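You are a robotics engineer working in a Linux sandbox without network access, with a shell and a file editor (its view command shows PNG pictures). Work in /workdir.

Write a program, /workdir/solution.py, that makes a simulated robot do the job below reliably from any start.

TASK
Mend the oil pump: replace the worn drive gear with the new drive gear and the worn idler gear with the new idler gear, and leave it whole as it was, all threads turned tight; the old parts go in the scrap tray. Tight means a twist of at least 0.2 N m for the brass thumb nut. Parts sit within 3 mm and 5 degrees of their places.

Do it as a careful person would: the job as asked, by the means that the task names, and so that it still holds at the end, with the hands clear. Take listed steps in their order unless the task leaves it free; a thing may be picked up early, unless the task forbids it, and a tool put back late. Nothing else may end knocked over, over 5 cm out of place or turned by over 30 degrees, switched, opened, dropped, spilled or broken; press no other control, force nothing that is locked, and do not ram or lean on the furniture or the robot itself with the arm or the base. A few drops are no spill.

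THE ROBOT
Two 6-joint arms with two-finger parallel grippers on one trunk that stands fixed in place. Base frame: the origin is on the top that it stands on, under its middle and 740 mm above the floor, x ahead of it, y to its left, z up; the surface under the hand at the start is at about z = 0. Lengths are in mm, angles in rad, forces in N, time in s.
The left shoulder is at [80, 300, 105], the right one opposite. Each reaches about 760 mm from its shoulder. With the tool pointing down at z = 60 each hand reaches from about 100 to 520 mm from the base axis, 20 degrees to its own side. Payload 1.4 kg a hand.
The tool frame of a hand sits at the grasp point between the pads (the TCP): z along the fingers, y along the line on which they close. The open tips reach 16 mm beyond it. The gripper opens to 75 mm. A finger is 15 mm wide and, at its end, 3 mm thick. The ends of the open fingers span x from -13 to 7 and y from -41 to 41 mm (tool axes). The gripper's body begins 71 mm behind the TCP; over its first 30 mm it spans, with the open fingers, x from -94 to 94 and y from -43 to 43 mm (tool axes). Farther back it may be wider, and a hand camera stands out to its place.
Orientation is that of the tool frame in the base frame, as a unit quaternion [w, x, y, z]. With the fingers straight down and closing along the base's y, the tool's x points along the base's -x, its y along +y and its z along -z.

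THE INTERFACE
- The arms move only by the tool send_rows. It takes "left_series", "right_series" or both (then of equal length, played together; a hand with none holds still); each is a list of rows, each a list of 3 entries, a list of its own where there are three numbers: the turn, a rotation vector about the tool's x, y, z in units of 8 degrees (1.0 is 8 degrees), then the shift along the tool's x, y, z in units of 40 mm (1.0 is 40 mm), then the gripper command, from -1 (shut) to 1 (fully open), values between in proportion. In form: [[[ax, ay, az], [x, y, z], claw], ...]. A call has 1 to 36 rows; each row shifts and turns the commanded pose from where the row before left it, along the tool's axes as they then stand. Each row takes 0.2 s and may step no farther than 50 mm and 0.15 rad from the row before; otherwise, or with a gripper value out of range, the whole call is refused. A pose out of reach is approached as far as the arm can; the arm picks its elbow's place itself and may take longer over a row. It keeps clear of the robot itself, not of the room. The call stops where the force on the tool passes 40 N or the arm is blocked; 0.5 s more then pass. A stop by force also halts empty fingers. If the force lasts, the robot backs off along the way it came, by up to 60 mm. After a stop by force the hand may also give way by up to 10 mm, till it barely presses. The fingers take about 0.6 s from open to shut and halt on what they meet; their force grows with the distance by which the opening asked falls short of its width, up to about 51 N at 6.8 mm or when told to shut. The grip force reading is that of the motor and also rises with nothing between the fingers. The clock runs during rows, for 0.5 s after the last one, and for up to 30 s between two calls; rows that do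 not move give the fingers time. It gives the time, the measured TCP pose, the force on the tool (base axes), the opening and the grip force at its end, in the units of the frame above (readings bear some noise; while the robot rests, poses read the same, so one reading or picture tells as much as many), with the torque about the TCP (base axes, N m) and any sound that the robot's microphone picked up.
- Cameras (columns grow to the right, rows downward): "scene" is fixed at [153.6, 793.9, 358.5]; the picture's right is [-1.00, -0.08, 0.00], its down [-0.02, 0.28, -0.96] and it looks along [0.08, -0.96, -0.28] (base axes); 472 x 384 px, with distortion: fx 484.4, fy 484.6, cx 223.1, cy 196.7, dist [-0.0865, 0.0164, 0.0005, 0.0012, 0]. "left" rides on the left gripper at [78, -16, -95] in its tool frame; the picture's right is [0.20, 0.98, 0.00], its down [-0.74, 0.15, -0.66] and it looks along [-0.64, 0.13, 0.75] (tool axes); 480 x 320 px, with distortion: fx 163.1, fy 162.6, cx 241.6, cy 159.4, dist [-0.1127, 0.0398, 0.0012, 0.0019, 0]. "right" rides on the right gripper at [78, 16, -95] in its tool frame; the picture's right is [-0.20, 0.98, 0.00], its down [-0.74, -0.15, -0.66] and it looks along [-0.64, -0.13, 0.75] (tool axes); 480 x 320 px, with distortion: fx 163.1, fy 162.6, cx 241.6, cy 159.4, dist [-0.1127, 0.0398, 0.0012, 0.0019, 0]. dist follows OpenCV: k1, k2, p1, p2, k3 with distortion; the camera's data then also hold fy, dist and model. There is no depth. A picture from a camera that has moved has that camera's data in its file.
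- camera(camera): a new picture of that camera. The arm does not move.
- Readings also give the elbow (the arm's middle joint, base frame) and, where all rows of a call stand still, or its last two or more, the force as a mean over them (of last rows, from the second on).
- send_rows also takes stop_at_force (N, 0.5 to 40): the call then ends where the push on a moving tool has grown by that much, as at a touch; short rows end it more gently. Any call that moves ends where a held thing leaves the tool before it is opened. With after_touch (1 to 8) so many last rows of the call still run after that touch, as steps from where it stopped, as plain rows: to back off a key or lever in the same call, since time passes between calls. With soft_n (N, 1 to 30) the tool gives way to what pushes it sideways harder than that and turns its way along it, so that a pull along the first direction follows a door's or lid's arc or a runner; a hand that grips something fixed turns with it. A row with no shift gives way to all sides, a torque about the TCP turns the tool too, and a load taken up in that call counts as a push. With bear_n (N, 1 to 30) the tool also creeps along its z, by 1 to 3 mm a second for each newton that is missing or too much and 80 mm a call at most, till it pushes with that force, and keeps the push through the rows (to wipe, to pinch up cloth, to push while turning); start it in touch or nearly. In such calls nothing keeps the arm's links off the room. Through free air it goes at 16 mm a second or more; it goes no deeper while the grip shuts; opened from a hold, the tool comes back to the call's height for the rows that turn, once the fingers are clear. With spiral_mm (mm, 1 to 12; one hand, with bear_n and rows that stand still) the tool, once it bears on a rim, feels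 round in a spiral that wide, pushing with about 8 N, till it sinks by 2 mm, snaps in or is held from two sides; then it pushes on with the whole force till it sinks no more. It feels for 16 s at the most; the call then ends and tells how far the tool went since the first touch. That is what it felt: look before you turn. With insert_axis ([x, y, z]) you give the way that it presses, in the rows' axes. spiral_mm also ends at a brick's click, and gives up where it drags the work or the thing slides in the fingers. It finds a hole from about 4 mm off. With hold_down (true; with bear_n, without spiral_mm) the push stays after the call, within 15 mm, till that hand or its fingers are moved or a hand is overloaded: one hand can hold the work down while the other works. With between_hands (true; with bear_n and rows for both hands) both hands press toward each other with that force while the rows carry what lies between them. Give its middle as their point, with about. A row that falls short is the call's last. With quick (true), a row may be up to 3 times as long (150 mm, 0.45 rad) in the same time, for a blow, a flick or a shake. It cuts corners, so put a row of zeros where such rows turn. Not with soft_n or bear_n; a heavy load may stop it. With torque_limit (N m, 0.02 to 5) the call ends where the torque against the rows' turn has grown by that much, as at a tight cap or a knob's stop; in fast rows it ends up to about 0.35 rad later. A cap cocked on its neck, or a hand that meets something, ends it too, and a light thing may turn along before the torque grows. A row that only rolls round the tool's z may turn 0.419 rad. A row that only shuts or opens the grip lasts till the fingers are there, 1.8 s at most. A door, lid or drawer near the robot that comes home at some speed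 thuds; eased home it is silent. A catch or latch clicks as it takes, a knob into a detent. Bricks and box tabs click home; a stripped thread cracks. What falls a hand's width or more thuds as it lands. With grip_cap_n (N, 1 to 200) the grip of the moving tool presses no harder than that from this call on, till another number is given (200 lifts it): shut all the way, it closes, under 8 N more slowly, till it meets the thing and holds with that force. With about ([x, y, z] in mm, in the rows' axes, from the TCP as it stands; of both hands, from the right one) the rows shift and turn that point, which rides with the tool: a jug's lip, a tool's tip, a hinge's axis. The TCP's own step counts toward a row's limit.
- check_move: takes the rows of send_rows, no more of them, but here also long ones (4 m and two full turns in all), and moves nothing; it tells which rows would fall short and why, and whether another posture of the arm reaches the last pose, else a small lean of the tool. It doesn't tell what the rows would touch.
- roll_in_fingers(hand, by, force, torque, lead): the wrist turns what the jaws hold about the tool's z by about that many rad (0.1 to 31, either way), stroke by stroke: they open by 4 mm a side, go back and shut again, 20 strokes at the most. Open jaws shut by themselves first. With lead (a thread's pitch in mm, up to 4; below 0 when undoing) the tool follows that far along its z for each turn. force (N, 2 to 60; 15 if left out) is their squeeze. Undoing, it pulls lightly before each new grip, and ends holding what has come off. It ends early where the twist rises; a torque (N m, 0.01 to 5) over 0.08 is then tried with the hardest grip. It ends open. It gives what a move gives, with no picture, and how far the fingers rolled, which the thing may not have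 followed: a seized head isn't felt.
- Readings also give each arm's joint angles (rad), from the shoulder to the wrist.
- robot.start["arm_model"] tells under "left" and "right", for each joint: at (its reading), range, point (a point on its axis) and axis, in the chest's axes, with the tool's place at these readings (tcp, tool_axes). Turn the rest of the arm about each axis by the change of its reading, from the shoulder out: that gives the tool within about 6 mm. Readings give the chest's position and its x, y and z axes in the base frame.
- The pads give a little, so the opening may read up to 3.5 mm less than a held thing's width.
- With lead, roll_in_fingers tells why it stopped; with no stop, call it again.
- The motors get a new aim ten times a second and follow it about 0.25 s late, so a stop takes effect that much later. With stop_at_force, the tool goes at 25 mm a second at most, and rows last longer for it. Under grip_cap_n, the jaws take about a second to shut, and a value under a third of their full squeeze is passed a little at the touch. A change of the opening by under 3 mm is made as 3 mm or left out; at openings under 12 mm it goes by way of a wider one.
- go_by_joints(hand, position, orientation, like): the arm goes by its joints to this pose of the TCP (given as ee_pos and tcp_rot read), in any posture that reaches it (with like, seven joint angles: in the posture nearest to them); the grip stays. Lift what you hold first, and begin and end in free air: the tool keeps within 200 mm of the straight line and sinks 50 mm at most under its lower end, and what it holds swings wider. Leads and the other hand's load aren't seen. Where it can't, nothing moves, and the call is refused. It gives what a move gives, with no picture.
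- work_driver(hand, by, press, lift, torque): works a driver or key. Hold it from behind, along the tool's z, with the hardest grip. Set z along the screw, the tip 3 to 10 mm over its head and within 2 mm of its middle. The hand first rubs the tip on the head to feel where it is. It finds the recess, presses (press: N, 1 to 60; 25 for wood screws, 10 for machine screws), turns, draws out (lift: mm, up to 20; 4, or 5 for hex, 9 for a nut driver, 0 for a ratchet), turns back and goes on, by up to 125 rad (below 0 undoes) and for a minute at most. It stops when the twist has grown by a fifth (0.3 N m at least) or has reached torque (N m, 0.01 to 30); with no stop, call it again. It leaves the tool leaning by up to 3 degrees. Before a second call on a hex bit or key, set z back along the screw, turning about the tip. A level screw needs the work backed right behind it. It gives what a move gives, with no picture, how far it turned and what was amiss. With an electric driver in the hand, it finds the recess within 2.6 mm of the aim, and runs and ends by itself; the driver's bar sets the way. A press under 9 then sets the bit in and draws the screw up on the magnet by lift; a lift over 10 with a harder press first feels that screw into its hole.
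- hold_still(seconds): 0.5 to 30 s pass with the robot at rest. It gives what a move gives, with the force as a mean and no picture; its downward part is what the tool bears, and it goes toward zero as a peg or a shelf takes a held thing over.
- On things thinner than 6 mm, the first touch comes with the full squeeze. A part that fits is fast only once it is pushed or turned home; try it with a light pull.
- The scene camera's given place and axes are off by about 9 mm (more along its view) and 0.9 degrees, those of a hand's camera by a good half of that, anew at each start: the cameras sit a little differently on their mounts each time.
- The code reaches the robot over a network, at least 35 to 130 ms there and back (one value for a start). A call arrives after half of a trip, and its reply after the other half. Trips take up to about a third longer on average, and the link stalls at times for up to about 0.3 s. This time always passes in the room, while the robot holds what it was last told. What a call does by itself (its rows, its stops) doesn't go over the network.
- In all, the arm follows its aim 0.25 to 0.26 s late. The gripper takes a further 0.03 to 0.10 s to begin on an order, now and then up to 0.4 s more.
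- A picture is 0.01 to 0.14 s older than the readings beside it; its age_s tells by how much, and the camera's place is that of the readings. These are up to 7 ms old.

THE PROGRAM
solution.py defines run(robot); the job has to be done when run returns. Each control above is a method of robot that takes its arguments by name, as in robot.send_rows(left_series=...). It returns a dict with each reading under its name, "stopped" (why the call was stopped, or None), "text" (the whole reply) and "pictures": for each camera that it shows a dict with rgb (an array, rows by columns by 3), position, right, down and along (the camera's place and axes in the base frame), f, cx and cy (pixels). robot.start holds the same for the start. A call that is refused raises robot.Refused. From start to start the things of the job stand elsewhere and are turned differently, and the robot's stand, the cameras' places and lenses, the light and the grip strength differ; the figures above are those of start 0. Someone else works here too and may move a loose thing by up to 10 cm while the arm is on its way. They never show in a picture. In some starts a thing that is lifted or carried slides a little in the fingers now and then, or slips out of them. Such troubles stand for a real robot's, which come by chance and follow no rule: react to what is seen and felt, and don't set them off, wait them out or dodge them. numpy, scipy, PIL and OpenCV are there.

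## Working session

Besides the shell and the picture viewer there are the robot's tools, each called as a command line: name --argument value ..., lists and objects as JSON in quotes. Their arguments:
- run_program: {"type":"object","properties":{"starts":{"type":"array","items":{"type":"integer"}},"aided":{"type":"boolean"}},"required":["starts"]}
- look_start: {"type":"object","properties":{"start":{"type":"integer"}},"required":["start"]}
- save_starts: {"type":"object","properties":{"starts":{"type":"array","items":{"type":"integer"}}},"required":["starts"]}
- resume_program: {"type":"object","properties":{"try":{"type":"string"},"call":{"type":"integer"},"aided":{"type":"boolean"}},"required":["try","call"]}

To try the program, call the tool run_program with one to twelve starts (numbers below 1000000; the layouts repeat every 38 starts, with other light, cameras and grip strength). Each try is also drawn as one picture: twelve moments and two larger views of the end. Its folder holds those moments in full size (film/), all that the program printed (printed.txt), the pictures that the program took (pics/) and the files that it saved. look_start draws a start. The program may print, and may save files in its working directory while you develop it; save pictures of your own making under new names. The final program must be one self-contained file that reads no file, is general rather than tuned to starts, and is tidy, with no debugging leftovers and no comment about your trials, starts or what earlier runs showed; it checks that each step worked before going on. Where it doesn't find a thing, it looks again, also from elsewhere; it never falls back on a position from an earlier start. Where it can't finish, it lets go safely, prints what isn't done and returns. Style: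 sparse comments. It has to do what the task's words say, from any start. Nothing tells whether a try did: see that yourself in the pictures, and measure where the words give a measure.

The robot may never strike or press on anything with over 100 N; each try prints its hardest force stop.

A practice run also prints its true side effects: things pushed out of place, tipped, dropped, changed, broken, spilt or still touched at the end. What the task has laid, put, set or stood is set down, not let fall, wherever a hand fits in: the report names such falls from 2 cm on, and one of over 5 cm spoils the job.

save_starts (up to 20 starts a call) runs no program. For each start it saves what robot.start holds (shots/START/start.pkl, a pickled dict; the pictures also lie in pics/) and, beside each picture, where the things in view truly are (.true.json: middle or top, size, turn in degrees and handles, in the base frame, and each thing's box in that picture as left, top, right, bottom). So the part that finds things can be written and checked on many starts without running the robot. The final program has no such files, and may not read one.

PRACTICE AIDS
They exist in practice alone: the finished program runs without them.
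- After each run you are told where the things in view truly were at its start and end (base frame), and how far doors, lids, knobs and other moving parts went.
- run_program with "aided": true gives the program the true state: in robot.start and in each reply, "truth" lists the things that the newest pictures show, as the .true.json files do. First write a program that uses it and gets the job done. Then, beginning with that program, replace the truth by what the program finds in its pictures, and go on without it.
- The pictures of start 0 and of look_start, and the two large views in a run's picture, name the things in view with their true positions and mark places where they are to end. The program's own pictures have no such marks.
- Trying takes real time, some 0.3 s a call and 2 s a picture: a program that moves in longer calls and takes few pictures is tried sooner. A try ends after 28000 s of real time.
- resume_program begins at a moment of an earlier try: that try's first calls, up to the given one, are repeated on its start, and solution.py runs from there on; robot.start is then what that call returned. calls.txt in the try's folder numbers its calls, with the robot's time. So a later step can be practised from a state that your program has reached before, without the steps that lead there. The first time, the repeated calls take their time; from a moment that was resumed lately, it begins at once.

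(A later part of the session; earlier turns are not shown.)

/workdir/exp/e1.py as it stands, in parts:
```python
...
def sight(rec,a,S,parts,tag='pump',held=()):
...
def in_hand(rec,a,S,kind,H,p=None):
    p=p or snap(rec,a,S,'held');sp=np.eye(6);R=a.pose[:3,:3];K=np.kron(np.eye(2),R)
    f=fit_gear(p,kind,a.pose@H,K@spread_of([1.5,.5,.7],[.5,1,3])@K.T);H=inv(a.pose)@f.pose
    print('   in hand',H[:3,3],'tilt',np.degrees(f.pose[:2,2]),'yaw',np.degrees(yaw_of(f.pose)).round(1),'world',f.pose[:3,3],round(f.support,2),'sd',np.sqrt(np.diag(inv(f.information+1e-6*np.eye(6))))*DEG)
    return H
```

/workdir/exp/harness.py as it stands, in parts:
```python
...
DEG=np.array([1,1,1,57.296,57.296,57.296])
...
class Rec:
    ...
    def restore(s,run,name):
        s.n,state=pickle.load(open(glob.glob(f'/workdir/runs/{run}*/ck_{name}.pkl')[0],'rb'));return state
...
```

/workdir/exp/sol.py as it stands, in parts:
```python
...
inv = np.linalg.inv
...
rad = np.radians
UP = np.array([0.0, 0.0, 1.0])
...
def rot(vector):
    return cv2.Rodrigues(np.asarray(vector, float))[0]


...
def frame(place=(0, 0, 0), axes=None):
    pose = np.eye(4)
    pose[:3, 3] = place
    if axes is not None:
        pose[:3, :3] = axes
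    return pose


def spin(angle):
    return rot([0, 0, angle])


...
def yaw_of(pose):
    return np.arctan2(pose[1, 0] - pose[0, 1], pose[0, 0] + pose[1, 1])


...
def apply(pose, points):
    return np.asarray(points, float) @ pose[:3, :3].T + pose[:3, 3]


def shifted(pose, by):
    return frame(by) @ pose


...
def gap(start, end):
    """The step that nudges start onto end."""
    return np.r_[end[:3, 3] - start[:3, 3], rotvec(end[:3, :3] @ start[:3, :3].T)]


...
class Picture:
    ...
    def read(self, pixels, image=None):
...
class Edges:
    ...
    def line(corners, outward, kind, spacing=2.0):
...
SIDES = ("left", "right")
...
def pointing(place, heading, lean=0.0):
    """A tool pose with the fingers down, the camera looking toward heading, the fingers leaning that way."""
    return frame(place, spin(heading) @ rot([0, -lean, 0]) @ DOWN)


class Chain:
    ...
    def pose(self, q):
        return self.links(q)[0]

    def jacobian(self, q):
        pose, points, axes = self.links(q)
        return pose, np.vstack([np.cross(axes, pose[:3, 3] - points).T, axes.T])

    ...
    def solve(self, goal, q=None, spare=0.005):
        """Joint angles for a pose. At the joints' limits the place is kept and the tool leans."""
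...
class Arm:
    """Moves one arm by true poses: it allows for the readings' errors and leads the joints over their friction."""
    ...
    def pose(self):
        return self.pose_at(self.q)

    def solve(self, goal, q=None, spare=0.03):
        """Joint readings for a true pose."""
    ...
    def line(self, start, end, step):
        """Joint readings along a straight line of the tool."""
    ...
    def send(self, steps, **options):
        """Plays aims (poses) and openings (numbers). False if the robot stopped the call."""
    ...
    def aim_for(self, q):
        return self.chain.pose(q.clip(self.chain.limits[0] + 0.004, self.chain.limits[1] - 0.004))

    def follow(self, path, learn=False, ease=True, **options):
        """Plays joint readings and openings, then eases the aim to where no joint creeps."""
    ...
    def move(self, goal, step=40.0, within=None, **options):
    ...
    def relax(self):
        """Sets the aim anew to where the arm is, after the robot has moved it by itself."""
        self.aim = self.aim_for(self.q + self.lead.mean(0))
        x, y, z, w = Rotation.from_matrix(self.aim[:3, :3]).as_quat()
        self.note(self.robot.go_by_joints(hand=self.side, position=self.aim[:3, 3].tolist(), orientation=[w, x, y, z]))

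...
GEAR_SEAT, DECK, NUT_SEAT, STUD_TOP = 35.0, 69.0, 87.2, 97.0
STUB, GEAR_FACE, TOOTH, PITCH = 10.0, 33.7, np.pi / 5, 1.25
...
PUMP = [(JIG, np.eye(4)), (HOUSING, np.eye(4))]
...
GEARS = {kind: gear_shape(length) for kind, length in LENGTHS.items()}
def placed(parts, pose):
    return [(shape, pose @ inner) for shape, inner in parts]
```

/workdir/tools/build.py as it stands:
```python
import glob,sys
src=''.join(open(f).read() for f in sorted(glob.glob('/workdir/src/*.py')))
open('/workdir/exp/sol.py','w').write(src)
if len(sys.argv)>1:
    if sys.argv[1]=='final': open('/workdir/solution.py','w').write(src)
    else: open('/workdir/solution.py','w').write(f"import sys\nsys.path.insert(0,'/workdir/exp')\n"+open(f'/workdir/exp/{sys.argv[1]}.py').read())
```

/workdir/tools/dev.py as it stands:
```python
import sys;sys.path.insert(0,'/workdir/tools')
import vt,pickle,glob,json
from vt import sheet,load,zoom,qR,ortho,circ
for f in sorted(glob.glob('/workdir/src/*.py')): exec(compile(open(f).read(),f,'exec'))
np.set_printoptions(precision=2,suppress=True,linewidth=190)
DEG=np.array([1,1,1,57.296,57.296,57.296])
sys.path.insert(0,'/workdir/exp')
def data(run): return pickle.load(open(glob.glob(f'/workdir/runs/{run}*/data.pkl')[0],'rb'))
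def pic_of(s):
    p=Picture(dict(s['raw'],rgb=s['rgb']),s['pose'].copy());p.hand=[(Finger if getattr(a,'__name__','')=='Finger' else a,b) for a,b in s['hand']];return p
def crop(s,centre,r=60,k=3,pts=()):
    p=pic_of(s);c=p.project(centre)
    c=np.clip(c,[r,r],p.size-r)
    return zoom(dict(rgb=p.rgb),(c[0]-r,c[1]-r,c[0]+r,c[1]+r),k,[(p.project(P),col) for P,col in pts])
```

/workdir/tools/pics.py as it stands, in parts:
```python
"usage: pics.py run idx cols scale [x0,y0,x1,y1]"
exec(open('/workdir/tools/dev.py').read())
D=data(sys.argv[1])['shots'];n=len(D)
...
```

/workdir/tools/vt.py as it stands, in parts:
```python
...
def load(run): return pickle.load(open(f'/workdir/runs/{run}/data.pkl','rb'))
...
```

resume_program --try "015_start0" --call 344 --aided true

```text
start 0: the program ran to its end; ended at 618 s after 38 calls; force stops 0; side effects: pump idler gear is still touched; picture: runs/017_start0/film.png
truly, at the start (base frame, mm): new drive gear middle [261.0, 268.0, 34.0], turned -5.0 degrees; new idler gear middle [192.0, -234.0, 25.0], turned -59.0 degrees; pump cover middle [270.0, -100.0, 79.0], turned -90.0 degrees; brass thumb nut middle [270.0, -38.0, 95.0], turned -90.0 degrees; brass thumb nut middle [270.0, -162.0, 95.0], turned -90.0 degrees; worn drive gear middle [270.0, -84.0, 69.0], turned -90.0 degrees; scrap tray middle [203.0, -424.0, 15.0], turned -101.0 degrees; leaflet middle [521.0, -12.0, 133.0], turned -102.0 degrees
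truly, at the end (base frame, mm): new drive gear middle [261.0, 268.0, 34.0], turned -5.0 degrees; new idler gear middle [271.0, -86.0, 96.0], turned -47.0 degrees; pump cover middle [180.0, 20.0, 9.0], turned -90.0 degrees; brass thumb nut middle [331.0, -320.0, 8.0], turned -91.0 degrees; brass thumb nut middle [326.0, -261.0, 8.0], turned -48.0 degrees; worn drive gear middle [233.0, -421.0, 38.0], turned -136.0 degrees; worn idler gear middle [174.0, -421.0, 29.0], turned -117.0 degrees; leaflet middle [521.0, -12.0, 133.0], turned -102.0 degrees; scrap tray middle [203.0, -424.0, 15.0], turned -101.0 degrees
0.09 -0.04] 540.4
ilc 0.03 3 dq [-0.6  3.3 -6.4  4.6  0.7 -0.5] d [ 0.56  0.07  0.6  -0.09  0.03 -0.01] 543.0
ilc 0.03 3 dq [-0.5 -0.7 -2.9  1.9 -0.2 -0.3] d [ 0.25  0.04  0.89  0.08 -0.06 -0.01] 545.7
ilc 0.03 3 dq [-0.  -2.5 -1.2  2.  -0.2 -0.6] d [-0.19 -0.18  1.06  0.08 -0.06  0.03] 548.3
lead [-12.61 -37.41   8.51 -15.92 -24.4  -21.24]
dither 1 dq [-0.8 -0.7  3.9 -1.7 -1.1 -1.4] d [-0.31 -0.44 -0.69 -0.01  0.11  0.03] 555.1
dither 1 dq [-0.9  1.   2.  -1.8  0.2 -1. ] d [ 0.23 -0.27 -0.76 -0.05  0.04  0.01] 561.9
dither 1 dq [-0.8  0.4  2.1 -3.2 -0.2 -0.9] d [ 0.37  0.01 -0.68  0.04 -0.02  0.  ] 568.6
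dither 1 dq [-0.1  0.9  1.1 -3.2  0.8 -0.6] d [ 0.51  0.23 -0.63  0.01 -0.08  0.03] 575.5
mid [ 1.86  0.16 -8.29  3.56  0.92  2.18]
dither 2 dq [  0.7   8.7   9.  -10.9   3.   -1.8] d [ 0.69  0.17 -4.86 -0.39  0.17  0.15] 582.7
dither 2 dq [-1.8  2.3 -2.8  0.2 -0.7 -1.6] d [ 0.81  0.09 -0.04  0.04  0.01 -0.01] 589.9
dither 2 dq [ 2.2 -2.6  2.4  1.8  2.1  1.6] d [-1.02 -0.44  0.29 -0.15 -0.02  0.03] 597.0
dither 2 dq [ 2.5 -4.4  2.4  0.2 -0.2  2.9] d [-1.14  0.17  0.74  0.08 -0.06 -0.02] 604.2
mid [  1.17 -10.55  -8.65  10.82  -2.36   3.25]
stair -6.0 dq [-1.2 -4.5  3.5 -6.4 -2.9  1. ] d [ 0.37  0.55  0.3   0.41 -0.19 -0.12] 605.2
stair -4.5 dq [-1.2 -4.5  3.5 -6.4 -2.9  1. ] d [ 0.37  0.55  0.3   0.41 -0.19 -0.12] 606.2
stair -3.0 dq [-1.5 -4.2  4.7 -7.9 -2.9 -1.3] d [ 0.54  0.47 -0.1   0.41 -0.19 -0.01] 607.2
stair -1.5 dq [-1.6 -4.3  4.8 -7.9 -2.9 -1.4] d [ 0.55  0.42 -0.1   0.41 -0.19 -0.01] 608.2
stair 0.0 dq [ -1.5  -5.    7.2 -10.9  -2.4  -2.3] d [ 0.71  0.46 -0.52  0.44 -0.27  0.04] 609.2
stair 1.5 dq [ -1.5  -5.    8.2 -10.9  -2.4  -2.3] d [ 0.54  0.3  -0.73  0.41 -0.23  0.04] 610.1
stair 3.0 dq [ -2.6  -5.1   8.3 -10.9  -2.4  -2.4] d [ 0.75  0.04 -0.73  0.41 -0.23 -0.01] 611.1
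stair 4.5 dq [-10.4  -5.7  11.5 -16.5  -7.  -10.9] d [ 2.52 -1.   -1.43  0.71 -0.17  0.03] 612.1
stair 6.0 dq [-10.4  -5.7  11.7 -17.2  -8.  -10.9] d [ 2.5  -0.8  -1.49  0.78 -0.16  0.03] 613.1
stair 7.5 dq [-10.4  -5.7  11.7 -17.2  -8.  -10.9] d [ 2.5  -0.8  -1.49  0.78 -0.16  0.03] 614.1
stair 9.0 dq [-10.3  -5.1  13.  -16.7  -7.6 -10.9] d [ 2.23 -1.11 -1.9   0.67 -0.07  0.03] 615.1
stair 10.5 dq [-11.3  -5.4  14.3 -16.8  -7.6 -10.9] d [ 2.22 -1.53 -2.11  0.63 -0.03 -0.03] 616.1
stair 12.0 dq [-12.6  -6.4  15.4 -17.7 -10.9 -13.6] d [ 2.15 -1.54 -2.05  0.8   0.06  0.06] 617.0
stair 13.5 dq [-16.7  -6.2  15.2 -17.6 -10.8 -17.2] d [ 3.11 -2.53 -2.05  0.8   0.06  0.03] 618.0
```

```bash
cd /workdir && cat runs/017_start0/printed.txt | head -24
```

```text
[[ -8.   -20.1  -20.7  -24.44 -19.   -13.9 ]
 [  8.3   21.01  16.6   23.8   19.    13.45]]
up [ -0.     1.79 -42.    40.21  -0.     0.  ]
ilc 0.015 2 dq [ 2.  13.1  7.1 -5.9  1.   2.4] d [-0.39  0.38 -5.46 -0.61  0.56 -0.02] 510.4
ilc 0.015 2 dq [ 1.7  2.2  1.6 -2.1  3.1  0.2] d [ 0.1   0.13 -1.06 -0.19 -0.05  0.09] 512.8
ilc 0.015 2 dq [ 0.6 -0.9 -2.1  1.4  4.   1.3] d [ 0.4  -0.2   0.72 -0.1  -0.23 -0.04] 515.3
ilc 0.015 2 dq [ 0.1 -0.5 -2.7  0.5  0.8  2.7] d [ 0.38  0.37  0.73  0.07 -0.15 -0.15] 517.7
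ilc 0.015 2 dq [ 2.4 -0.7 -0.4  1.6 -3.   3.1] d [-1.16  0.79  0.38  0.1   0.14 -0.04] 520.1
lead [-11.76 -35.42   7.94 -16.41 -23.05 -16.44]
ilc 0.015 5 dq [ 3.5 12.1 13.6 -9.4  4.2  3.4] d [-0.9  -0.16 -6.68 -0.82  0.51  0.01] 523.1
ilc 0.015 5 dq [ 0.3  1.6 -1.3 -1.   1.7 -0.2] d [ 0.54  0.26 -0.24 -0.04 -0.1   0.03] 526.1
ilc 0.015 5 dq [ 2.6  0.7 -2.3  0.2 -3.1  0.1] d [-0.57  1.27  0.32  0.18  0.07  0.15] 529.0
ilc 0.015 5 dq [-0.6 -0.2 -4.8  3.6 -3.9  0.6] d [-0.16  0.54  1.24  0.21  0.1  -0.07] 532.0
ilc 0.015 5 dq [ 0.1 -0.6  0.9 -1.6 -2.5 -0.5] d [-0.17  0.42 -0.06  0.16  0.05  0.03] 535.2
lead [-11.87 -33.75   4.32 -14.04 -24.89 -17.04]
ilc 0.03 3 dq [ 2.6 16.6  5.6 -8.3  4.7  4.6] d [ 0.57  0.82 -6.29 -0.74  0.39 -0.12] 537.8
ilc 0.03 3 dq [ 2.   0.7  2.5 -0.2  0.7  2.7] d [-0.79  0.09 -0.73 -0.15  0.09 -0.04] 540.4
ilc 0.03 3 dq [-0.6  3.3 -6.4  4.6  0.7 -0.5] d [ 0.56  0.07  0.6  -0.09  0.03 -0.01] 543.0
ilc 0.03 3 dq [-0.5 -0.7 -2.9  1.9 -0.2 -0.3] d [ 0.25  0.04  0.89  0.08 -0.06 -0.01] 545.7
ilc 0.03 3 dq [-0.  -2.5 -1.2  2.  -0.2 -0.6] d [-0.19 -0.18  1.06  0.08 -0.06  0.03] 548.3
lead [-12.61 -37.41   8.51 -15.92 -24.4  -21.24]
dither 1 dq [-0.8 -0.7  3.9 -1.7 -1.1 -1.4] d [-0.31 -0.44 -0.69 -0.01  0.11  0.03] 555.1
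dither 1 dq [-0.9  1.   2.  -1.8  0.2 -1. ] d [ 0.23 -0.27 -0.76 -0.05  0.04  0.01] 561.9
dither 1 dq [-0.8  0.4  2.1 -3.2 -0.2 -0.9] d [ 0.37  0.01 -0.68  0.04 -0.02  0.  ] 568.6
```

```bash
cd /workdir && cat > exp/x8.py <<'E'
from e1 import *
@guarded
def run(rec):
    arms,S,H=rec.restore('015','hover');a=arms['right']
    def at(y,z,h,d=(0,0),u=(0,0),tilt=0):
        g=pointing([0,0,0],h)@H
        face=frame(apply(S.pump,[d[0],y+d[1],DECK+z]),rot(np.cross(UP,[*u,0])*rad(tilt))@spin(yaw_of(g)))
        return face@frame([0,0,-STUB])@inv(H)
    def err(y): 
        g=inv(S.pump)@a.pose@H;return np.r_[apply(g,[0,0,STUB])-[0,y,DECK],np.degrees(g[:2,2])]
    def path(P,step=2.):
        q=a.q;out=[]
        for p in P:
            e=a.solve(p,q);out+=a.line(q,e,step);q=e
        return out
    for u,tilt in (((-1,0),5),((0,1),5)):
      u=np.array(u,float);v=u[::-1]*[1,-1]
      for f,s in ((0,0),(0,1.5),(0,-1.5),(1.5,1.5),(-1.5,-1.5),(0,2.5),(0,-2.5)):
        d=f*u+s*v
        a.move(at(16,8,.5,d-3*u,u,tilt),step=6);e0=err(16)
        a.follow(path([at(16,-2.5,.5,d-3*u,u,tilt)]),ease=False);e1=err(16)
        a.follow(path([at(16,-3.5,.5,d+4*u,u,tilt)],1.5),ease=False);e2=err(16)
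        a.follow(path([at(16,-9,.5,d+2*u,u,0)],1.5),ease=False);e3=err(16)
        print('TRY',u,f,s,e0[:3],e1[:3],e2,e3,a.force,'IN' if e3[2]<-4 else 'no')
        a.relax();a.move(shifted(a.pose,[0,0,69-(a.pose@H)[2,3]]),step=5)
      p=sight(rec,a,S,PUMP,'down',placed(GEARS['idler'],H));H=in_hand(rec,a,S,'idler',H,p)
E
python3 tools/build.py x8
```

```text
(no output)
```

resume_program --try "015_start0" --call 344 --aided true

```text
start 0: the program ran to its end; ended at 629 s after 86 calls; force stops 0; side effects: pump idler gear is still touched; picture: runs/018_start0/film.png
truly, at the start (base frame, mm): new drive gear middle [261.0, 268.0, 34.0], turned -5.0 degrees; new idler gear middle [192.0, -234.0, 25.0], turned -59.0 degrees; pump cover middle [270.0, -100.0, 79.0], turned -90.0 degrees; brass thumb nut middle [270.0, -38.0, 95.0], turned -90.0 degrees; brass thumb nut middle [270.0, -162.0, 95.0], turned -90.0 degrees; worn drive gear middle [270.0, -84.0, 69.0], turned -90.0 degrees; scrap tray middle [203.0, -424.0, 15.0], turned -101.0 degrees; leaflet middle [521.0, -12.0, 133.0], turned -102.0 degrees
truly, at the end (base frame, mm): new drive gear middle [261.0, 268.0, 34.0], turned -5.0 degrees; new idler gear middle [268.0, -84.0, 93.0], turned -48.0 degrees; pump cover middle [180.0, 20.0, 9.0], turned -90.0 degrees; brass thumb nut middle [331.0, -320.0, 8.0], turned -91.0 degrees; brass thumb nut middle [326.0, -261.0, 8.0], turned -48.0 degrees; worn drive gear middle [233.0, -421.0, 38.0], turned -136.0 degrees; worn idler gear middle [174.0, -421.0, 29.0], turned -117.0 degrees; leaflet middle [521.0, -12.0, 133.0], turned -102.0 degrees; scrap tray middle [203.0, -424.0, 15.0], turned -101.0 degrees
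TRY [-1.  0.] 0 0 [ 1.07 -0.4   3.81] [ 1.61  0.29 -4.54] [ 0.02  1.46 -7.66 -5.17  0.09] [ -0.07  -0.5  -11.43  -0.21   0.27] [-2.3 -1.9 -2.5] IN
TRY [-1.  0.] 0 1.5 [-0.06  0.43  4.43] [-0.23 -0.37  0.06] [-1.62  0.78  0.64 -5.78 -0.17] [-1.56 -0.23 -1.37 -0.59 -0.08] [-0.9 -2.   3.5] no
TRY [-1.  0.] 0 -1.5 [ 0.53 -2.46  3.83] [ 1. -3.  0.] [-0.65 -2.06  0.38 -5.62 -0.19] [-0.61 -3.31 -1.54 -0.65  0.16] [-0.8 -1.3  3.1] no
TRY [-1.  0.] 1.5 1.5 [-0.88  0.62  3.65] [-0.38  0.33 -0.01] [-1.57  1.28  0.61 -5.95 -0.5 ] [-1.88 -0.57 -1.65 -0.6  -0.38] [-1.8 -1.3  3.3] no
TRY [-1.  0.] -1.5 -1.5 [ 1.79 -2.16  2.29] [ 2.97 -2.12 -1.93] [ 2.38 -1.49 -2.12 -6.17  0.09] [ 2.27 -2.85 -1.85 -1.05 -0.31] [-1.9 -1.6  3. ] no
TRY [-1.  0.] 0 2.5 [0.01 2.1  2.73] [ 3.25  0.47 -7.75] [ 0.24  2.51 -9.47 -4.94  0.34] [  0.1   -0.13 -12.35  -0.4    0.68] [-2.  -2.1 -2.9] IN
TRY [-1.  0.] 0 -2.5 [ 0.9  -2.19  5.4 ] [ 1.66 -3.26 -0.07] [-0.69 -2.02  0.21 -6.05 -0.37] [-0.81 -3.27 -1.85 -0.64 -0.16] [-1.6 -1.6  2.5] no
   sight down [-0.18  0.02 -0.26 -0.05  0.11  0.04] exp [0.39 0.4  0.33 0.09 0.1  0.1 ] 0.93 499
   in hand [ 0.44 -0.03 53.25] tilt [-0.75 -0.37] yaw -47.5 world [271.82 -85.91  66.84] 0.8 sd [0.61 0.44 0.95 0.78 1.02 0.58]
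TRY [0. 1.] 0 0 [ 0.69 -0.64  4.34] [ 2.04 -1.99 -3.04] [-0.79  1.05 -4.64  0.32  5.45] [  1.21   0.7  -13.7    0.29   0.59] [ 2.   2.8 -1.3] IN
TRY [0. 1.] 0 1.5 [ 2.34 -0.05  5.14] [ 3.76 -1.04 -1.04] [-0.85  0.52 -4.05  0.48  5.87] [  1.18   0.65 -14.05   0.24   0.57] [ 2.5  1.2 -1.4] IN
TRY [0. 1.] 0 -1.5 [-0.13 -0.01  5.82] [ 0.72 -1.95 -1.62] [-1.48 -0.   -4.46  0.16  5.53] [  0.78   0.62 -14.3   -0.13   0.56] [ 2.6  1.9 -0.3] IN
TRY [0. 1.] 1.5 1.5 [2.12 2.06 4.14] [ 2.73 -0.71 -5.83] [-0.48  1.02 -4.11  0.66  6.11] [  1.48   0.99 -12.62   0.38   0.85] [ 2.6  1.9 -0.5] IN
TRY [0. 1.] -1.5 -1.5 [-0.23 -0.62  5.67] [ 0.59 -2.85 -1.59] [-1.41  0.81 -4.15  0.25  5.36] [  0.7    0.34 -12.99  -0.31   0.33] [2.8 2.2 0.3] IN
TRY [0. 1.] 0 2.5 [4.56 0.45 5.68] [ 3.81 -0.32  0.  ] [ 0.3   0.49 -2.7   0.56  5.63] [  1.56   1.2  -13.37   0.69   0.84] [ 2.   2.6 -0.5] IN
TRY [0. 1.] 0 -2.5 [-1.92 -0.58  6.5 ] [-1.83 -1.32 -0.77] [-3.52  0.44 -0.3   0.2   5.32] [-0.73 -0.05 -1.2  -0.77 -0.13] [1.7 1.7 6.5] no
   sight down [ 0.2  -0.42 -0.19 -0.03  0.12 -0.03] exp [0.32 0.33 0.28 0.08 0.09 0.09] 0.93 495
   in hand [ 0.52 -0.01 53.16] tilt [-0.67 -0.13] yaw -47.9 world [270.55 -84.07  66.92] 0.84 sd [0.55 0.42 0.93 0.76 0.97 0.58]
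```

```bash
cd /workdir && cat > exp/x10.py <<'E'
from e1 import *
@guarded
def run(rec):
    rng=np.random.default_rng(1);out=[]
    arms={s:Arm(rec,s) for s in SIDES}
    for s,a in arms.items(): a.move(pointing([250,a.chain.foot[1],160],0,-.1))
    for s,a in arms.items():
        sg=1 if s=='right' else -1
        for i in range(26):
            while True:
                r=rng.uniform(170,440);th=rng.uniform(-.3,1.0)*sg
                P=a.chain.foot+[r*np.cos(th),r*np.sin(th),rng.uniform(135,165)]
                if P[0]<300 and P[1]*sg<60: break
            h=th+rng.uniform(-1.4,1.4)
            for k in range(3):
                G=pointing(P+(rng.uniform(-12,12,3) if k else 0),h+(rng.uniform(-.2,.2) if k else 0))
                G[:3,:3]=rot(rng.normal(0,.03,3))@G[:3,:3]
                e=a.solve(G);q0=a.q;path=a.line(a.q,e,(40,15,5)[k])
                at,way=q0,np.zeros(6)
                for q in path:
                    mv=np.abs(q-at)>.0012;way=np.where(mv,np.sign(q-at),way);at=np.where(mv,q,at)
                lead=np.select([way<0,way>0],a.lead,a.lead.mean(0))
                ok=a.follow(path)
                cmd=(at+lead).clip(a.chain.limits[0]+.004,a.chain.limits[1]-.004)
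                out.append(dict(side=s,k=k,q0=q0,path=path,goal=e,way=way,cmd=cmd,q=a.q,ok=ok,force=a.force))
        a.move(pointing([200,a.chain.foot[1],160],0,-.1))
    pickle.dump((out,{s:a.chain for s,a in arms.items()}),open('id.pkl','wb'))
E
python3 tools/build.py x10
```

```text
(no output)
```

run_program --starts '[0,10,5]' --aided true

```text
start 0: the program ran to its end; ended at 343 s after 160 calls; force stops 0; side effects: none; picture: runs/019_start0/film.png
truly, at the start (base frame, mm): new drive gear middle [261.0, 268.0, 34.0], turned -5.0 degrees; new idler gear middle [192.0, -234.0, 25.0], turned -59.0 degrees; pump cover middle [270.0, -100.0, 79.0], turned -90.0 degrees; brass thumb nut middle [270.0, -38.0, 95.0], turned -90.0 degrees; brass thumb nut middle [270.0, -162.0, 95.0], turned -90.0 degrees; worn drive gear middle [270.0, -84.0, 69.0], turned -90.0 degrees; scrap tray middle [203.0, -424.0, 15.0], turned -101.0 degrees; leaflet middle [521.0, -12.0, 133.0], turned -102.0 degrees
truly, at the end (base frame, mm): new drive gear middle [261.0, 268.0, 34.0], turned -5.0 degrees; new idler gear middle [192.0, -234.0, 25.0], turned -59.0 degrees; pump cover middle [270.0, -100.0, 79.0], turned -90.0 degrees; brass thumb nut middle [270.0, -38.0, 95.0], turned -90.0 degrees; brass thumb nut middle [270.0, -162.0, 95.0], turned -90.0 degrees; worn drive gear middle [270.0, -84.0, 69.0], turned -90.0 degrees; scrap tray top [203.0, -424.0, 4.0], turned -101.0 degrees; scrap tray middle [203.0, -424.0, 15.0], turned -101.0 degrees; exhaust valve box middle [10.0, -500.0, 14.0], turned -96.0 degrees; leaflet middle [521.0, -12.0, 133.0], turned -102.0 degrees

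start 10: the program ran to its end; ended at 346 s after 160 calls; force stops 0; side effects: none; picture: runs/019_start10/film.png
truly, at the start (base frame, mm): new drive gear middle [370.0, 206.0, 34.0], turned 101.0 degrees; new idler gear middle [149.0, 178.0, 25.0], turned -138.0 degrees; pump cover middle [220.0, 0.0, 79.0], turned -90.0 degrees; brass thumb nut middle [220.0, 62.0, 95.0], turned -90.0 degrees; brass thumb nut middle [220.0, -62.0, 95.0], turned -90.0 degrees; worn drive gear middle [220.0, 16.0, 69.0], turned -90.0 degrees; scrap tray top [274.0, -277.0, 4.0], turned -121.0 degrees; scrap tray middle [274.0, -277.0, 15.0], turned -121.0 degrees; leaflet middle [558.0, -73.0, 133.0], turned -92.0 degrees
truly, at the end (base frame, mm): new drive gear middle [370.0, 206.0, 34.0], turned 101.0 degrees; pump cover middle [220.0, 0.0, 79.0], turned -90.0 degrees; brass thumb nut middle [220.0, 62.0, 95.0], turned -90.0 degrees; brass thumb nut middle [220.0, -62.0, 95.0], turned -90.0 degrees; worn drive gear middle [220.0, 16.0, 69.0], turned -90.0 degrees; scrap tray top [274.0, -277.0, 4.0], turned -121.0 degrees; scrap tray middle [274.0, -277.0, 15.0], turned -121.0 degrees; leaflet middle [558.0, -73.0, 133.0], turned -92.0 degrees

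start 5: the program ran to its end; ended at 331 s after 160 calls; force stops 0; side effects: none; picture: runs/019_start5/film.png
truly, at the start (base frame, mm): new drive gear middle [436.0, 199.0, 34.0], turned -85.0 degrees; new idler gear middle [208.0, -112.0, 25.0], turned 48.0 degrees; pump cover middle [320.0, -150.0, 79.0], turned -90.0 degrees; brass thumb nut middle [320.0, -88.0, 95.0], turned -90.0 degrees; brass thumb nut middle [320.0, -212.0, 95.0], turned -90.0 degrees; worn drive gear middle [320.0, -134.0, 69.0], turned -90.0 degrees; scrap tray top [252.0, -371.0, 4.0], turned -120.0 degrees; scrap tray middle [252.0, -371.0, 15.0], turned -120.0 degrees; leaflet middle [572.0, -133.0, 133.0], turned -70.0 degrees; exhaust valve box middle [60.0, -550.0, 14.0], turned -96.0 degrees
truly, at the end (base frame, mm): new drive gear middle [436.0, 199.0, 34.0], turned -85.0 degrees; new idler gear middle [208.0, -112.0, 25.0], turned 48.0 degrees; pump cover middle [320.0, -150.0, 79.0], turned -90.0 degrees; brass thumb nut middle [320.0, -88.0, 95.0], turned -90.0 degrees; brass thumb nut middle [320.0, -212.0, 95.0], turned -90.0 degrees; worn drive gear middle [320.0, -134.0, 69.0], turned -90.0 degrees; scrap tray top [252.0, -371.0, 4.0], turned -120.0 degrees; scrap tray middle [252.0, -371.0, 15.0], turned -120.0 degrees; exhaust valve box middle [60.0, -550.0, 14.0], turned -96.0 degrees; leaflet middle [572.0, -133.0, 133.0], turned -70.0 degrees
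```

```bash
cd /workdir && cat > /tmp/a.py <<'E'
exec(open('/workdir/tools/dev.py').read())
for st in (0,10,5):
    out,ch=pickle.load(open(f'/workdir/runs/019_start{st}/id.pkl','rb'))
    for side in ('left','right'):
        O=[o for o in out if o['side']==side and o['ok']];c=ch[side]
        print('start',st,side,len(O))
        for j in range(6):
            X=[];Y=[];K=[]
            for o in O:
                mv=o['goal'][j]-o['q0'][j]
                if abs(mv)<.012 or np.sign(mv)!=o['way'][j] or abs(o['cmd'][j]-c.limits[:,j]).min()<.006: continue
                pose,J=c.jacobian(o['q']);g=J[2,j]/300
                X.append([1,o['way'][j],g,g*o['way'][j]]);Y.append((o['cmd'][j]-o['q'][j])*1e3);K.append(o['k'])
            X=np.array(X);Y=np.array(Y);K=np.array(K)
            b=np.linalg.lstsq(X[:,:2],Y,rcond=None)[0];r=Y-X[:,:2]@b
            s=f'  j{j+1} n{len(Y)} bias/drag {b.round(1)} sd {r.std():.1f} byk {[round((r*X[:,1])[K==k].mean(),1) for k in range(3)]}'
            if j in(1,2,3):
                b=np.linalg.lstsq(X,Y,rcond=None)[0];r=Y-X@b;s+=f' | g {X[:,2].min():.2f}..{X[:,2].max():.2f} {b.round(1)} sd {r.std():.1f}'
            print(s.replace('np.float64',''))
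E
python3 /tmp/a.py
```

```text
start 0 left 78
  j1 n64 bias/drag [-0.4  9.6] sd 3.0 byk [(0.5), (-0.2), (-0.4)]
  j2 n63 bias/drag [-3.  20.3] sd 5.3 byk [(0.1), (-0.6), (0.5)] | g -1.26..-0.49 [  3.5   5.3   9.5 -20.3] sd 3.6
  j3 n64 bias/drag [ 1.8 18.4] sd 3.8 byk [(0.9), (-0.6), (-0.1)] | g -0.78..-0.63 [-15.3  21.4 -23.6   4.2] sd 3.7
  j4 n61 bias/drag [-2.8 27.3] sd 3.8 byk [(-0.8), (2.2), (-1.5)] | g 0.03..0.21 [-4.2 27.9 12.8 -5.7] sd 3.8
  j5 n63 bias/drag [ 0.2 24. ] sd 2.8 byk [(-1.4), (2.1), (-0.5)]
  j6 n76 bias/drag [-1.5 19.8] sd 3.8 byk [(0.8), (0.3), (-1.0)]
start 0 right 78
  j1 n71 bias/drag [-3.2  7.8] sd 3.5 byk [(-0.2), (-0.4), (0.6)]
  j2 n65 bias/drag [-3.6 20.2] sd 6.8 byk [(-1.4), (1.1), (0.2)] | g -1.29..-0.47 [  6.2   7.6  14.1 -17.4] sd 4.6
  j3 n61 bias/drag [-1.  20.3] sd 4.8 byk [(-0.6), (1.8), (-1.1)] | g -0.84..-0.65 [23.9 30.8 34.3 14.5] sd 4.6
  j4 n56 bias/drag [-0.1 29.4] sd 4.3 byk [(-1.0), (2.2), (-1.2)] | g -0.02..0.19 [ 0.3 27.7 -2.3 16. ] sd 4.2
  j5 n62 bias/drag [-1.7 21.6] sd 2.9 byk [(-1.8), (1.6), (0.1)]
  j6 n75 bias/drag [-5.6 21.9] sd 4.5 byk [(0.9), (1.1), (-2.2)]
start 10 left 78
  j1 n66 bias/drag [0.5 9.8] sd 1.9 byk [(-0.4), (0.1), (0.4)]
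  j2 n64 bias/drag [-4.  20.1] sd 5.2 byk [(-0.5), (-0.2), (0.8)] | g -1.25..-0.49 [  3.2   4.   10.6 -21.7] sd 3.1
  j3 n65 bias/drag [ 1.5 17.7] sd 4.2 byk [(-0.6), (1.0), (-0.3)] | g -0.79..-0.63 [-1.9 34.7 -4.7 23.4] sd 4.1
  j4 n65 bias/drag [-0.7 26. ] sd 3.9 byk [(-1.4), (2.3), (-1.3)] | g 0.04..0.21 [ -1.6  29.4   7.8 -30.4] sd 3.8
  j5 n63 bias/drag [ 1.4 23.8] sd 2.5 byk [(-1.3), (1.8), (-0.3)]
  j6 n74 bias/drag [-2.7 22.4] sd 3.1 byk [(0.9), (0.5), (-1.4)]
start 10 right 78
  j1 n71 bias/drag [0.6 8.8] sd 1.9 byk [(-0.5), (-0.1), (0.7)]
  j2 n62 bias/drag [ 0.4 20.6] sd 5.4 byk [(0.6), (0.0), (-0.7)] | g -1.29..-0.47 [  1.1   3.4   2.7 -22.9] sd 3.3
  j3 n59 bias/drag [-5.1 20. ] sd 4.1 byk [(2.1), (-0.3), (-1.9)] | g -0.84..-0.65 [-17.8  12.7 -17.6 -10. ] sd 4.0
  j4 n58 bias/drag [ 1.9 28.1] sd 4.1 byk [(1.0), (1.0), (-1.7)] | g -0.02..0.19 [  3.5  28.5 -13.5  -3. ] sd 4.1
  j5 n59 bias/drag [-0.2 22.5] sd 2.8 byk [(-1.3), (1.5), (-0.2)]
  j6 n75 bias/drag [ 2.2 19.1] sd 3.7 byk [(2.1), (0.4), (-2.7)]
start 5 left 78
  j1 n64 bias/drag [0.3 8.4] sd 2.2 byk [(-0.7), (0.4), (0.6)]
  j2 n65 bias/drag [-0.2 19.7] sd 5.3 byk [(-1.5), (1.5), (0.4)] | g -1.25..-0.49 [  8.1   2.9  12.1 -22.6] sd 3.5
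  j3 n69 bias/drag [-2.5 19.9] sd 4.0 byk [(-1.0), (1.7), (-0.7)] | g -0.82..-0.63 [-17.9  42.9 -21.4  31.8] sd 3.9
  j4 n64 bias/drag [ 0.2 24.7] sd 3.5 byk [(-1.4), (2.5), (-1.2)] | g 0.01..0.21 [-1.8 25.6 18.5 -8.7] sd 3.4
  j5 n64 bias/drag [-0.1 25. ] sd 2.6 byk [(-1.0), (1.8), (-0.6)]
  j6 n75 bias/drag [-2.5 22.9] sd 3.2 byk [(1.0), (-0.2), (-0.8)]
start 5 right 78
  j1 n68 bias/drag [2.  8.8] sd 2.7 byk [(-0.4), (0.4), (0.1)]
  j2 n65 bias/drag [-1.3 18.9] sd 5.7 byk [(0.8), (-0.4), (-0.5)] | g -1.29..-0.47 [ -0.3   4.2   2.6 -19.7] sd 4.0
  j3 n62 bias/drag [-5.5 17.9] sd 5.0 byk [(1.0), (-0.4), (-0.6)] | g -0.84..-0.65 [-1.4 30.   5.6 16.8] sd 4.9
  j4 n58 bias/drag [ 3.8 27.4] sd 4.1 byk [(-0.6), (2.2), (-1.4)] | g -0.02..0.18 [ 3.  27.5  7.1 -1.4] sd 4.1
  j5 n59 bias/drag [ 0.6 20.4] sd 3.0 byk [(-1.2), (1.5), (-0.4)]
  j6 n75 bias/drag [ 1.5 20.6] sd 4.2 byk [(0.6), (1.2), (-1.9)]
```

```bash
cd /workdir && python3 - <<'E'
s=open('exp/x10.py').read()
s=s.replace('''    arms={s:Arm(rec,s) for s in SIDES}
    for s,a in arms.items(): a.move(pointing([250,a.chain.foot[1],160],0,-.1))
    for s,a in arms.items():
''','''    arms,S,H=rec.restore('015','hover');a=arms['right'];a.move(shifted(a.pose,[0,0,30]));a.move(pointing([250,-250,150],0));a.relax()
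    arms['left'].relax()
    for s,a in arms.items():
        a.lead=np.array([-1,1])[:,None]*np.array([9,21,19,27,23,21])*1e-3
''').replace("P[1]*sg<60","P[1]*sg<-170").replace('range(26)','range(20)').replace("uniform(-.3,1.0)","uniform(-1.,.5)").replace("P[0]<300","P[0]<350")
open('exp/x11.py','w').write(s)
s=open('/tmp/a.py').read().replace('(0,10,5)','(0,)').replace('019_','020_');open('/tmp/b.py','w').write(s)
E
python3 tools/build.py x11
```

```text
(no output)
```

resume_program --try "015_start0" --call 344 --aided true

```text
start 0: the program ran to its end; ended at 762 s after 127 calls; force stops 0; side effects: pump idler gear is still touched; picture: runs/020_start0/film.png
truly, at the start (base frame, mm): new drive gear middle [261.0, 268.0, 34.0], turned -5.0 degrees; new idler gear middle [192.0, -234.0, 25.0], turned -59.0 degrees; pump cover middle [270.0, -100.0, 79.0], turned -90.0 degrees; brass thumb nut middle [270.0, -38.0, 95.0], turned -90.0 degrees; brass thumb nut middle [270.0, -162.0, 95.0], turned -90.0 degrees; worn drive gear middle [270.0, -84.0, 69.0], turned -90.0 degrees; scrap tray middle [203.0, -424.0, 15.0], turned -101.0 degrees; leaflet middle [521.0, -12.0, 133.0], turned -102.0 degrees
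truly, at the end (base frame, mm): new drive gear middle [261.0, 268.0, 34.0], turned -5.0 degrees; new idler gear middle [197.0, -300.0, 132.0], turned -75.0 degrees; pump cover middle [180.0, 20.0, 9.0], turned -90.0 degrees; brass thumb nut middle [331.0, -320.0, 8.0], turned -91.0 degrees; brass thumb nut middle [326.0, -261.0, 8.0], turned -48.0 degrees; worn drive gear middle [233.0, -421.0, 38.0], turned -136.0 degrees; worn idler gear middle [174.0, -421.0, 29.0], turned -117.0 degrees; scrap tray top [203.0, -424.0, 4.0], turned -101.0 degrees; scrap tray middle [203.0, -424.0, 15.0], turned -101.0 degrees; exhaust valve box middle [10.0, -500.0, 14.0], turned -96.0 degrees; leaflet middle [521.0, -12.0, 133.0], turned -102.0 degrees
```

```bash
cd /workdir && python3 /tmp/b.py
```

```text
start 0 left 60
  j1 n51 bias/drag [ 2.6 10. ] sd 3.5 byk [(-1.6), (0.8), (1.3)]
  j2 n45 bias/drag [ 2.5 21.2] sd 5.9 byk [(1.1), (1.2), (-2.4)] | g -1.11..-0.48 [  2.7   2.    2.5 -24.3] sd 4.0
  j3 n49 bias/drag [-5.7 20.2] sd 4.8 byk [(1.5), (0.6), (-1.8)] | g -0.81..-0.66 [-3.5 30.   2.8 13.2] sd 4.8
  j4 n35 bias/drag [-0.1 29.9] sd 4.2 byk [(-1.7), (2.5), (-1.7)] | g 0.03..0.18 [-2.8 29.9 28.2 -3.3] sd 4.1
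  j5 n46 bias/drag [ 0.9 24.6] sd 2.8 byk [(-1.0), (2.1), (-0.6)]
  j6 n59 bias/drag [ 2.7 23. ] sd 4.8 byk [(1.6), (1.1), (-2.6)]
start 0 right 60
  j1 n51 bias/drag [-0.9  8.8] sd 2.4 byk [(-1.0), (0.8), (0.3)]
  j2 n47 bias/drag [-5.3 22.1] sd 6.5 byk [(-2.2), (-0.1), (2.4)] | g -1.28..-0.47 [  5.9   2.7  14.6 -23.5] sd 3.1
  j3 n47 bias/drag [-6.7 19.9] sd 3.8 byk [(-0.5), (-0.2), (0.6)] | g -0.81..-0.64 [-17.6  11.4 -15.  -11.6] sd 3.7
  j4 n25 bias/drag [ 4.2 30.3] sd 4.9 byk [(-5.3), (1.6), (1.7)] | g 0.04..0.20 [-0.4 31.4 38.9 -9.3] sd 4.6
  j5 n47 bias/drag [-0.1 22.8] sd 4.9 byk [(-1.2), (2.1), (-0.5)]
  j6 n58 bias/drag [ 1.3 24.5] sd 4.5 byk [(0.4), (1.8), (-2.2)]
```

```bash
cd /workdir && cat > exp/x9.py <<'E'
from e1 import *
@guarded
def run(rec):
    arms,S,H=rec.restore('015','hover');a=arms['right'];rng=np.random.default_rng(0)
    a.move(shifted(a.pose,[0,0,30]));a.move(pointing([270,-200,110],.4));a.relax()
    def model(q):
        J=a.chain.jacobian(q)[1];d=np.array([9,4+21*abs(J[2,1])/300,19,27,23,21])*1e-3
        return J[2]*1.65e-3/85,d,J
    mid,d,J=model(a.q);a.lead=np.array([mid-d,mid+d]);print(mid*1e3,d*1e3,J.round(1))
    way=np.array([1,-1,1,-1,1,1.]);way[4]=-np.sign(J[:3,0]@J[:3,4]);way[5]=-np.sign(J[5,5]*J[5,0])
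    for A0,A1,N in ((0,0,0),(1.6,.9,8),(2.2,.9,8),(2.2,1.2,14),(1.8,1.2,14),(1.4,1.4,8)):
        E=[];Q=[]
        for i in range(10):
            G=pointing(np.array([270,-200,110])+rng.uniform(-6,6,3),.4+rng.uniform(-.05,.05));q=a.solve(G,a.q)
            if N:
                a.send([a.aim_for(q+mid+d*amp*(-1)**k*way) for k,amp in enumerate(np.linspace(A0,A1,N))]+[a.aim_for(q+mid)])
            else: a.follow(a.line(a.q,q,5))
            E.append(gap(G,a.pose)*DEG);Q.append((a.q-q)*1e3)
        print((A0,A1,N),'rows',len(rec.log[-1][2]['right_series']),'\n  dq mean',np.mean(Q,0).round(1),'sd',np.std(Q,0).round(1),'\n  d mean',np.mean(E,0),'sd',np.std(E,0))
E
python3 tools/build.py x9
```

```text
(no output)
```

resume_program --try "015_start0" --call 344 --aided true

```text
start 0: the program ran to its end; ended at 694 s after 63 calls; force stops 0; side effects: pump idler gear is still touched; picture: runs/021_start0/film.png
truly, at the start (base frame, mm): new drive gear middle [261.0, 268.0, 34.0], turned -5.0 degrees; new idler gear middle [192.0, -234.0, 25.0], turned -59.0 degrees; pump cover middle [270.0, -100.0, 79.0], turned -90.0 degrees; brass thumb nut middle [270.0, -38.0, 95.0], turned -90.0 degrees; brass thumb nut middle [270.0, -162.0, 95.0], turned -90.0 degrees; worn drive gear middle [270.0, -84.0, 69.0], turned -90.0 degrees; scrap tray middle [203.0, -424.0, 15.0], turned -101.0 degrees; leaflet middle [521.0, -12.0, 133.0], turned -102.0 degrees
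truly, at the end (base frame, mm): new drive gear middle [261.0, 268.0, 34.0], turned -5.0 degrees; new idler gear middle [264.0, -144.0, 94.0], turned -51.0 degrees; pump cover middle [180.0, 20.0, 9.0], turned -90.0 degrees; brass thumb nut middle [331.0, -320.0, 8.0], turned -91.0 degrees; brass thumb nut middle [326.0, -261.0, 8.0], turned -48.0 degrees; worn drive gear middle [233.0, -421.0, 38.0], turned -136.0 degrees; worn idler gear middle [174.0, -421.0, 29.0], turned -117.0 degrees; leaflet middle [521.0, -12.0, 133.0], turned -102.0 degrees; scrap tray middle [203.0, -424.0, 15.0], turned -101.0 degrees
[ 0.   -4.48 -4.45  0.44 -0.77  0.19] [ 9.   20.16 19.   27.   23.   21.  ] [[-148.8   16.9 -218.8 -212.8   76.   -16.5]
 [ 205.9    8.5 -110.6 -107.6 -142.5   39.6]
 [   0.  -230.9 -229.5   22.7  -39.7    9.8]
 [   0.    -0.5   -0.5   -0.5   -0.9   -0. ]
 [   0.     0.9    0.9    0.9   -0.4    0.2]
 [   1.     0.    -0.    -0.    -0.1   -1. ]]
(0, 0, 0) rows 12 
  dq mean [  25.9   -9.9  -20.3  -53.2 -205.5   46.6] sd [ 6.5  5.5  7.1 13.8 13.   9.8] 
  d mean [-2.73 45.29  8.99 12.62  1.11 -0.8 ] sd [2.82 3.23 3.13 0.83 0.68 0.55]
(1.6, 0.9, 8) rows 9 
  dq mean [  28.   -18.6  -18.4  -59.1 -196.9   46.8] sd [ 7.5  5.5  8.7  9.4 12.4 12.8] 
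  d mean [-1.78 44.85 10.06 12.51  0.31 -0.63] sd [1.98 3.76 3.17 0.69 0.43 0.52]
(2.2, 0.9, 8) rows 10 
  dq mean [  28.2   -5.8  -16.2  -64.8 -197.9   43. ] sd [ 4.7  4.3  4.   9.  18.5  9.3] 
  d mean [-1.17 45.34  6.33 12.33  0.82 -0.46] sd [3.07 3.32 1.84 0.78 0.79 0.34]
(2.2, 1.2, 14) rows 18 
  dq mean [  27.7  -10.6  -17.4  -60.1 -201.8   43.4] sd [ 4.9  9.2  9.6 14.4 10.7  4.2] 
  d mean [-1.83 45.42  8.15 12.56  0.78 -0.49] sd [2.79 2.61 4.23 0.49 0.79 0.1 ]
(1.8, 1.2, 14) rows 15 
  dq mean [  25.9  -10.9  -16.6  -57.3 -213.    41.3] sd [ 5.1  8.1  7.  14.5 10.8  9.6] 
  d mean [-3.17 46.22  8.16 13.05  1.22 -0.48] sd [2.84 2.88 3.65 0.57 0.42 0.4 ]
(1.4, 1.4, 8) rows 9 
  dq mean [  23.7  -13.1  -18.2  -55.7 -209.4   39.2] sd [ 7.3  7.6 10.  10.3 11.   6.7] 
  d mean [-2.47 45.15  9.28 12.93  0.97 -0.48] sd [2.88 2.56 3.78 0.46 0.71 0.63]
```

```bash
cd /workdir && sed -i 's/a.move(shifted(a.pose,\[0,0,30\]));a.move(pointing(\[270,-200,110\],.4))/a.move(shifted(a.pose,[0,0,50]));a.move(pointing([200,-120,160],.4));a.move(pointing([200,-260,150],.4));a.move(pointing([320,-260,110],.4))/; s/np.array(\[270,-200,110\])/np.array([320,-260,110])/' exp/x9.py && python3 tools/build.py x9
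```

```text
(no output)
```

resume_program --try "015_start0" --call 344 --aided true

```text
start 0: the program ran to its end; ended at 685 s after 65 calls; force stops 0; side effects: pump idler gear is still touched; picture: runs/022_start0/film.png
truly, at the start (base frame, mm): new drive gear middle [261.0, 268.0, 34.0], turned -5.0 degrees; new idler gear middle [192.0, -234.0, 25.0], turned -59.0 degrees; pump cover middle [270.0, -100.0, 79.0], turned -90.0 degrees; brass thumb nut middle [270.0, -38.0, 95.0], turned -90.0 degrees; brass thumb nut middle [270.0, -162.0, 95.0], turned -90.0 degrees; worn drive gear middle [270.0, -84.0, 69.0], turned -90.0 degrees; scrap tray middle [203.0, -424.0, 15.0], turned -101.0 degrees; leaflet middle [521.0, -12.0, 133.0], turned -102.0 degrees
truly, at the end (base frame, mm): new drive gear middle [261.0, 268.0, 34.0], turned -5.0 degrees; new idler gear middle [318.0, -254.0, 80.0], turned -51.0 degrees; pump cover middle [180.0, 20.0, 9.0], turned -90.0 degrees; brass thumb nut middle [331.0, -320.0, 8.0], turned -91.0 degrees; brass thumb nut middle [326.0, -261.0, 8.0], turned -48.0 degrees; worn drive gear middle [233.0, -421.0, 38.0], turned -136.0 degrees; worn idler gear middle [174.0, -421.0, 29.0], turned -117.0 degrees; scrap tray middle [203.0, -424.0, 15.0], turned -101.0 degrees; leaflet middle [521.0, -12.0, 133.0], turned -102.0 degrees
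[ 0.   -4.69 -3.98  0.91  0.12  0.02] [ 9.   20.92 19.   27.   23.   21.  ] [[ -39.8    4.3 -253.1 -236.1   29.3  -17. ]
 [ 258.7    0.8  -45.1  -42.1 -163.8   40.6]
 [   0.  -241.7 -205.    46.7    6.2    1. ]
 [   0.    -0.2   -0.2   -0.2   -1.    -0. ]
 [   0.     1.     1.     1.    -0.2    0. ]
 [   1.     0.     0.     0.     0.    -1. ]]
(0, 0, 0) rows 4 
  dq mean [-0.1  2.1  1.9 -4.9  0.1 -1. ] sd [1.  3.7 2.9 3.  0.4 3.1] 
  d mean [ 0.71  0.04 -1.13  0.01 -0.05  0.05] sd [0.66 0.28 0.53 0.05 0.21 0.16]
(1.6, 0.9, 8) rows 9 
  dq mean [ 0.8  2.6  2.  -5.7  1.8  2. ] sd [2.3 6.7 7.1 8.5 0.6 5.5] 
  d mean [ 0.82  0.16 -1.28 -0.09 -0.08 -0.07] sd [1.51 0.83 2.14 0.07 0.3  0.23]
(2.2, 0.9, 8) rows 11 
  dq mean [ 1.8  8.3 -2.  -5.3 -0.7  2.7] sd [1.3 2.1 2.6 2.1 0.6 1. ] 
  d mean [ 1.67  1.03 -1.84  0.03  0.06 -0.05] sd [0.39 0.36 0.4  0.04 0.11 0.09]
(2.2, 1.2, 14) rows 19 
  dq mean [ 3.9  7.   0.6 -7.6 -1.5  3. ] sd [1.  2.7 2.5 1.6 0.9 1. ] 
  d mean [ 1.41  1.7  -2.19  0.08  0.01  0.05] sd [0.38 0.29 0.41 0.06 0.13 0.06]
(1.8, 1.2, 14) rows 15 
  dq mean [ 2.9  8.6 -0.8 -9.1 -1.4  4. ] sd [1.5 6.5 3.5 5.5 0.8 2.7] 
  d mean [ 2.17  1.61 -2.35  0.09 -0.06 -0.06] sd [1.34 0.54 1.54 0.07 0.22 0.14]
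(1.4, 1.4, 8) rows 9 
  dq mean [ 2.2  6.6 -1.6 -6.2 -1.6  4.1] sd [2.2 6.6 5.6 7.7 0.7 3.1] 
  d mean [ 1.68  1.36 -1.56  0.1  -0.05 -0.11] sd [0.89 0.73 1.87 0.09 0.3  0.18]
```

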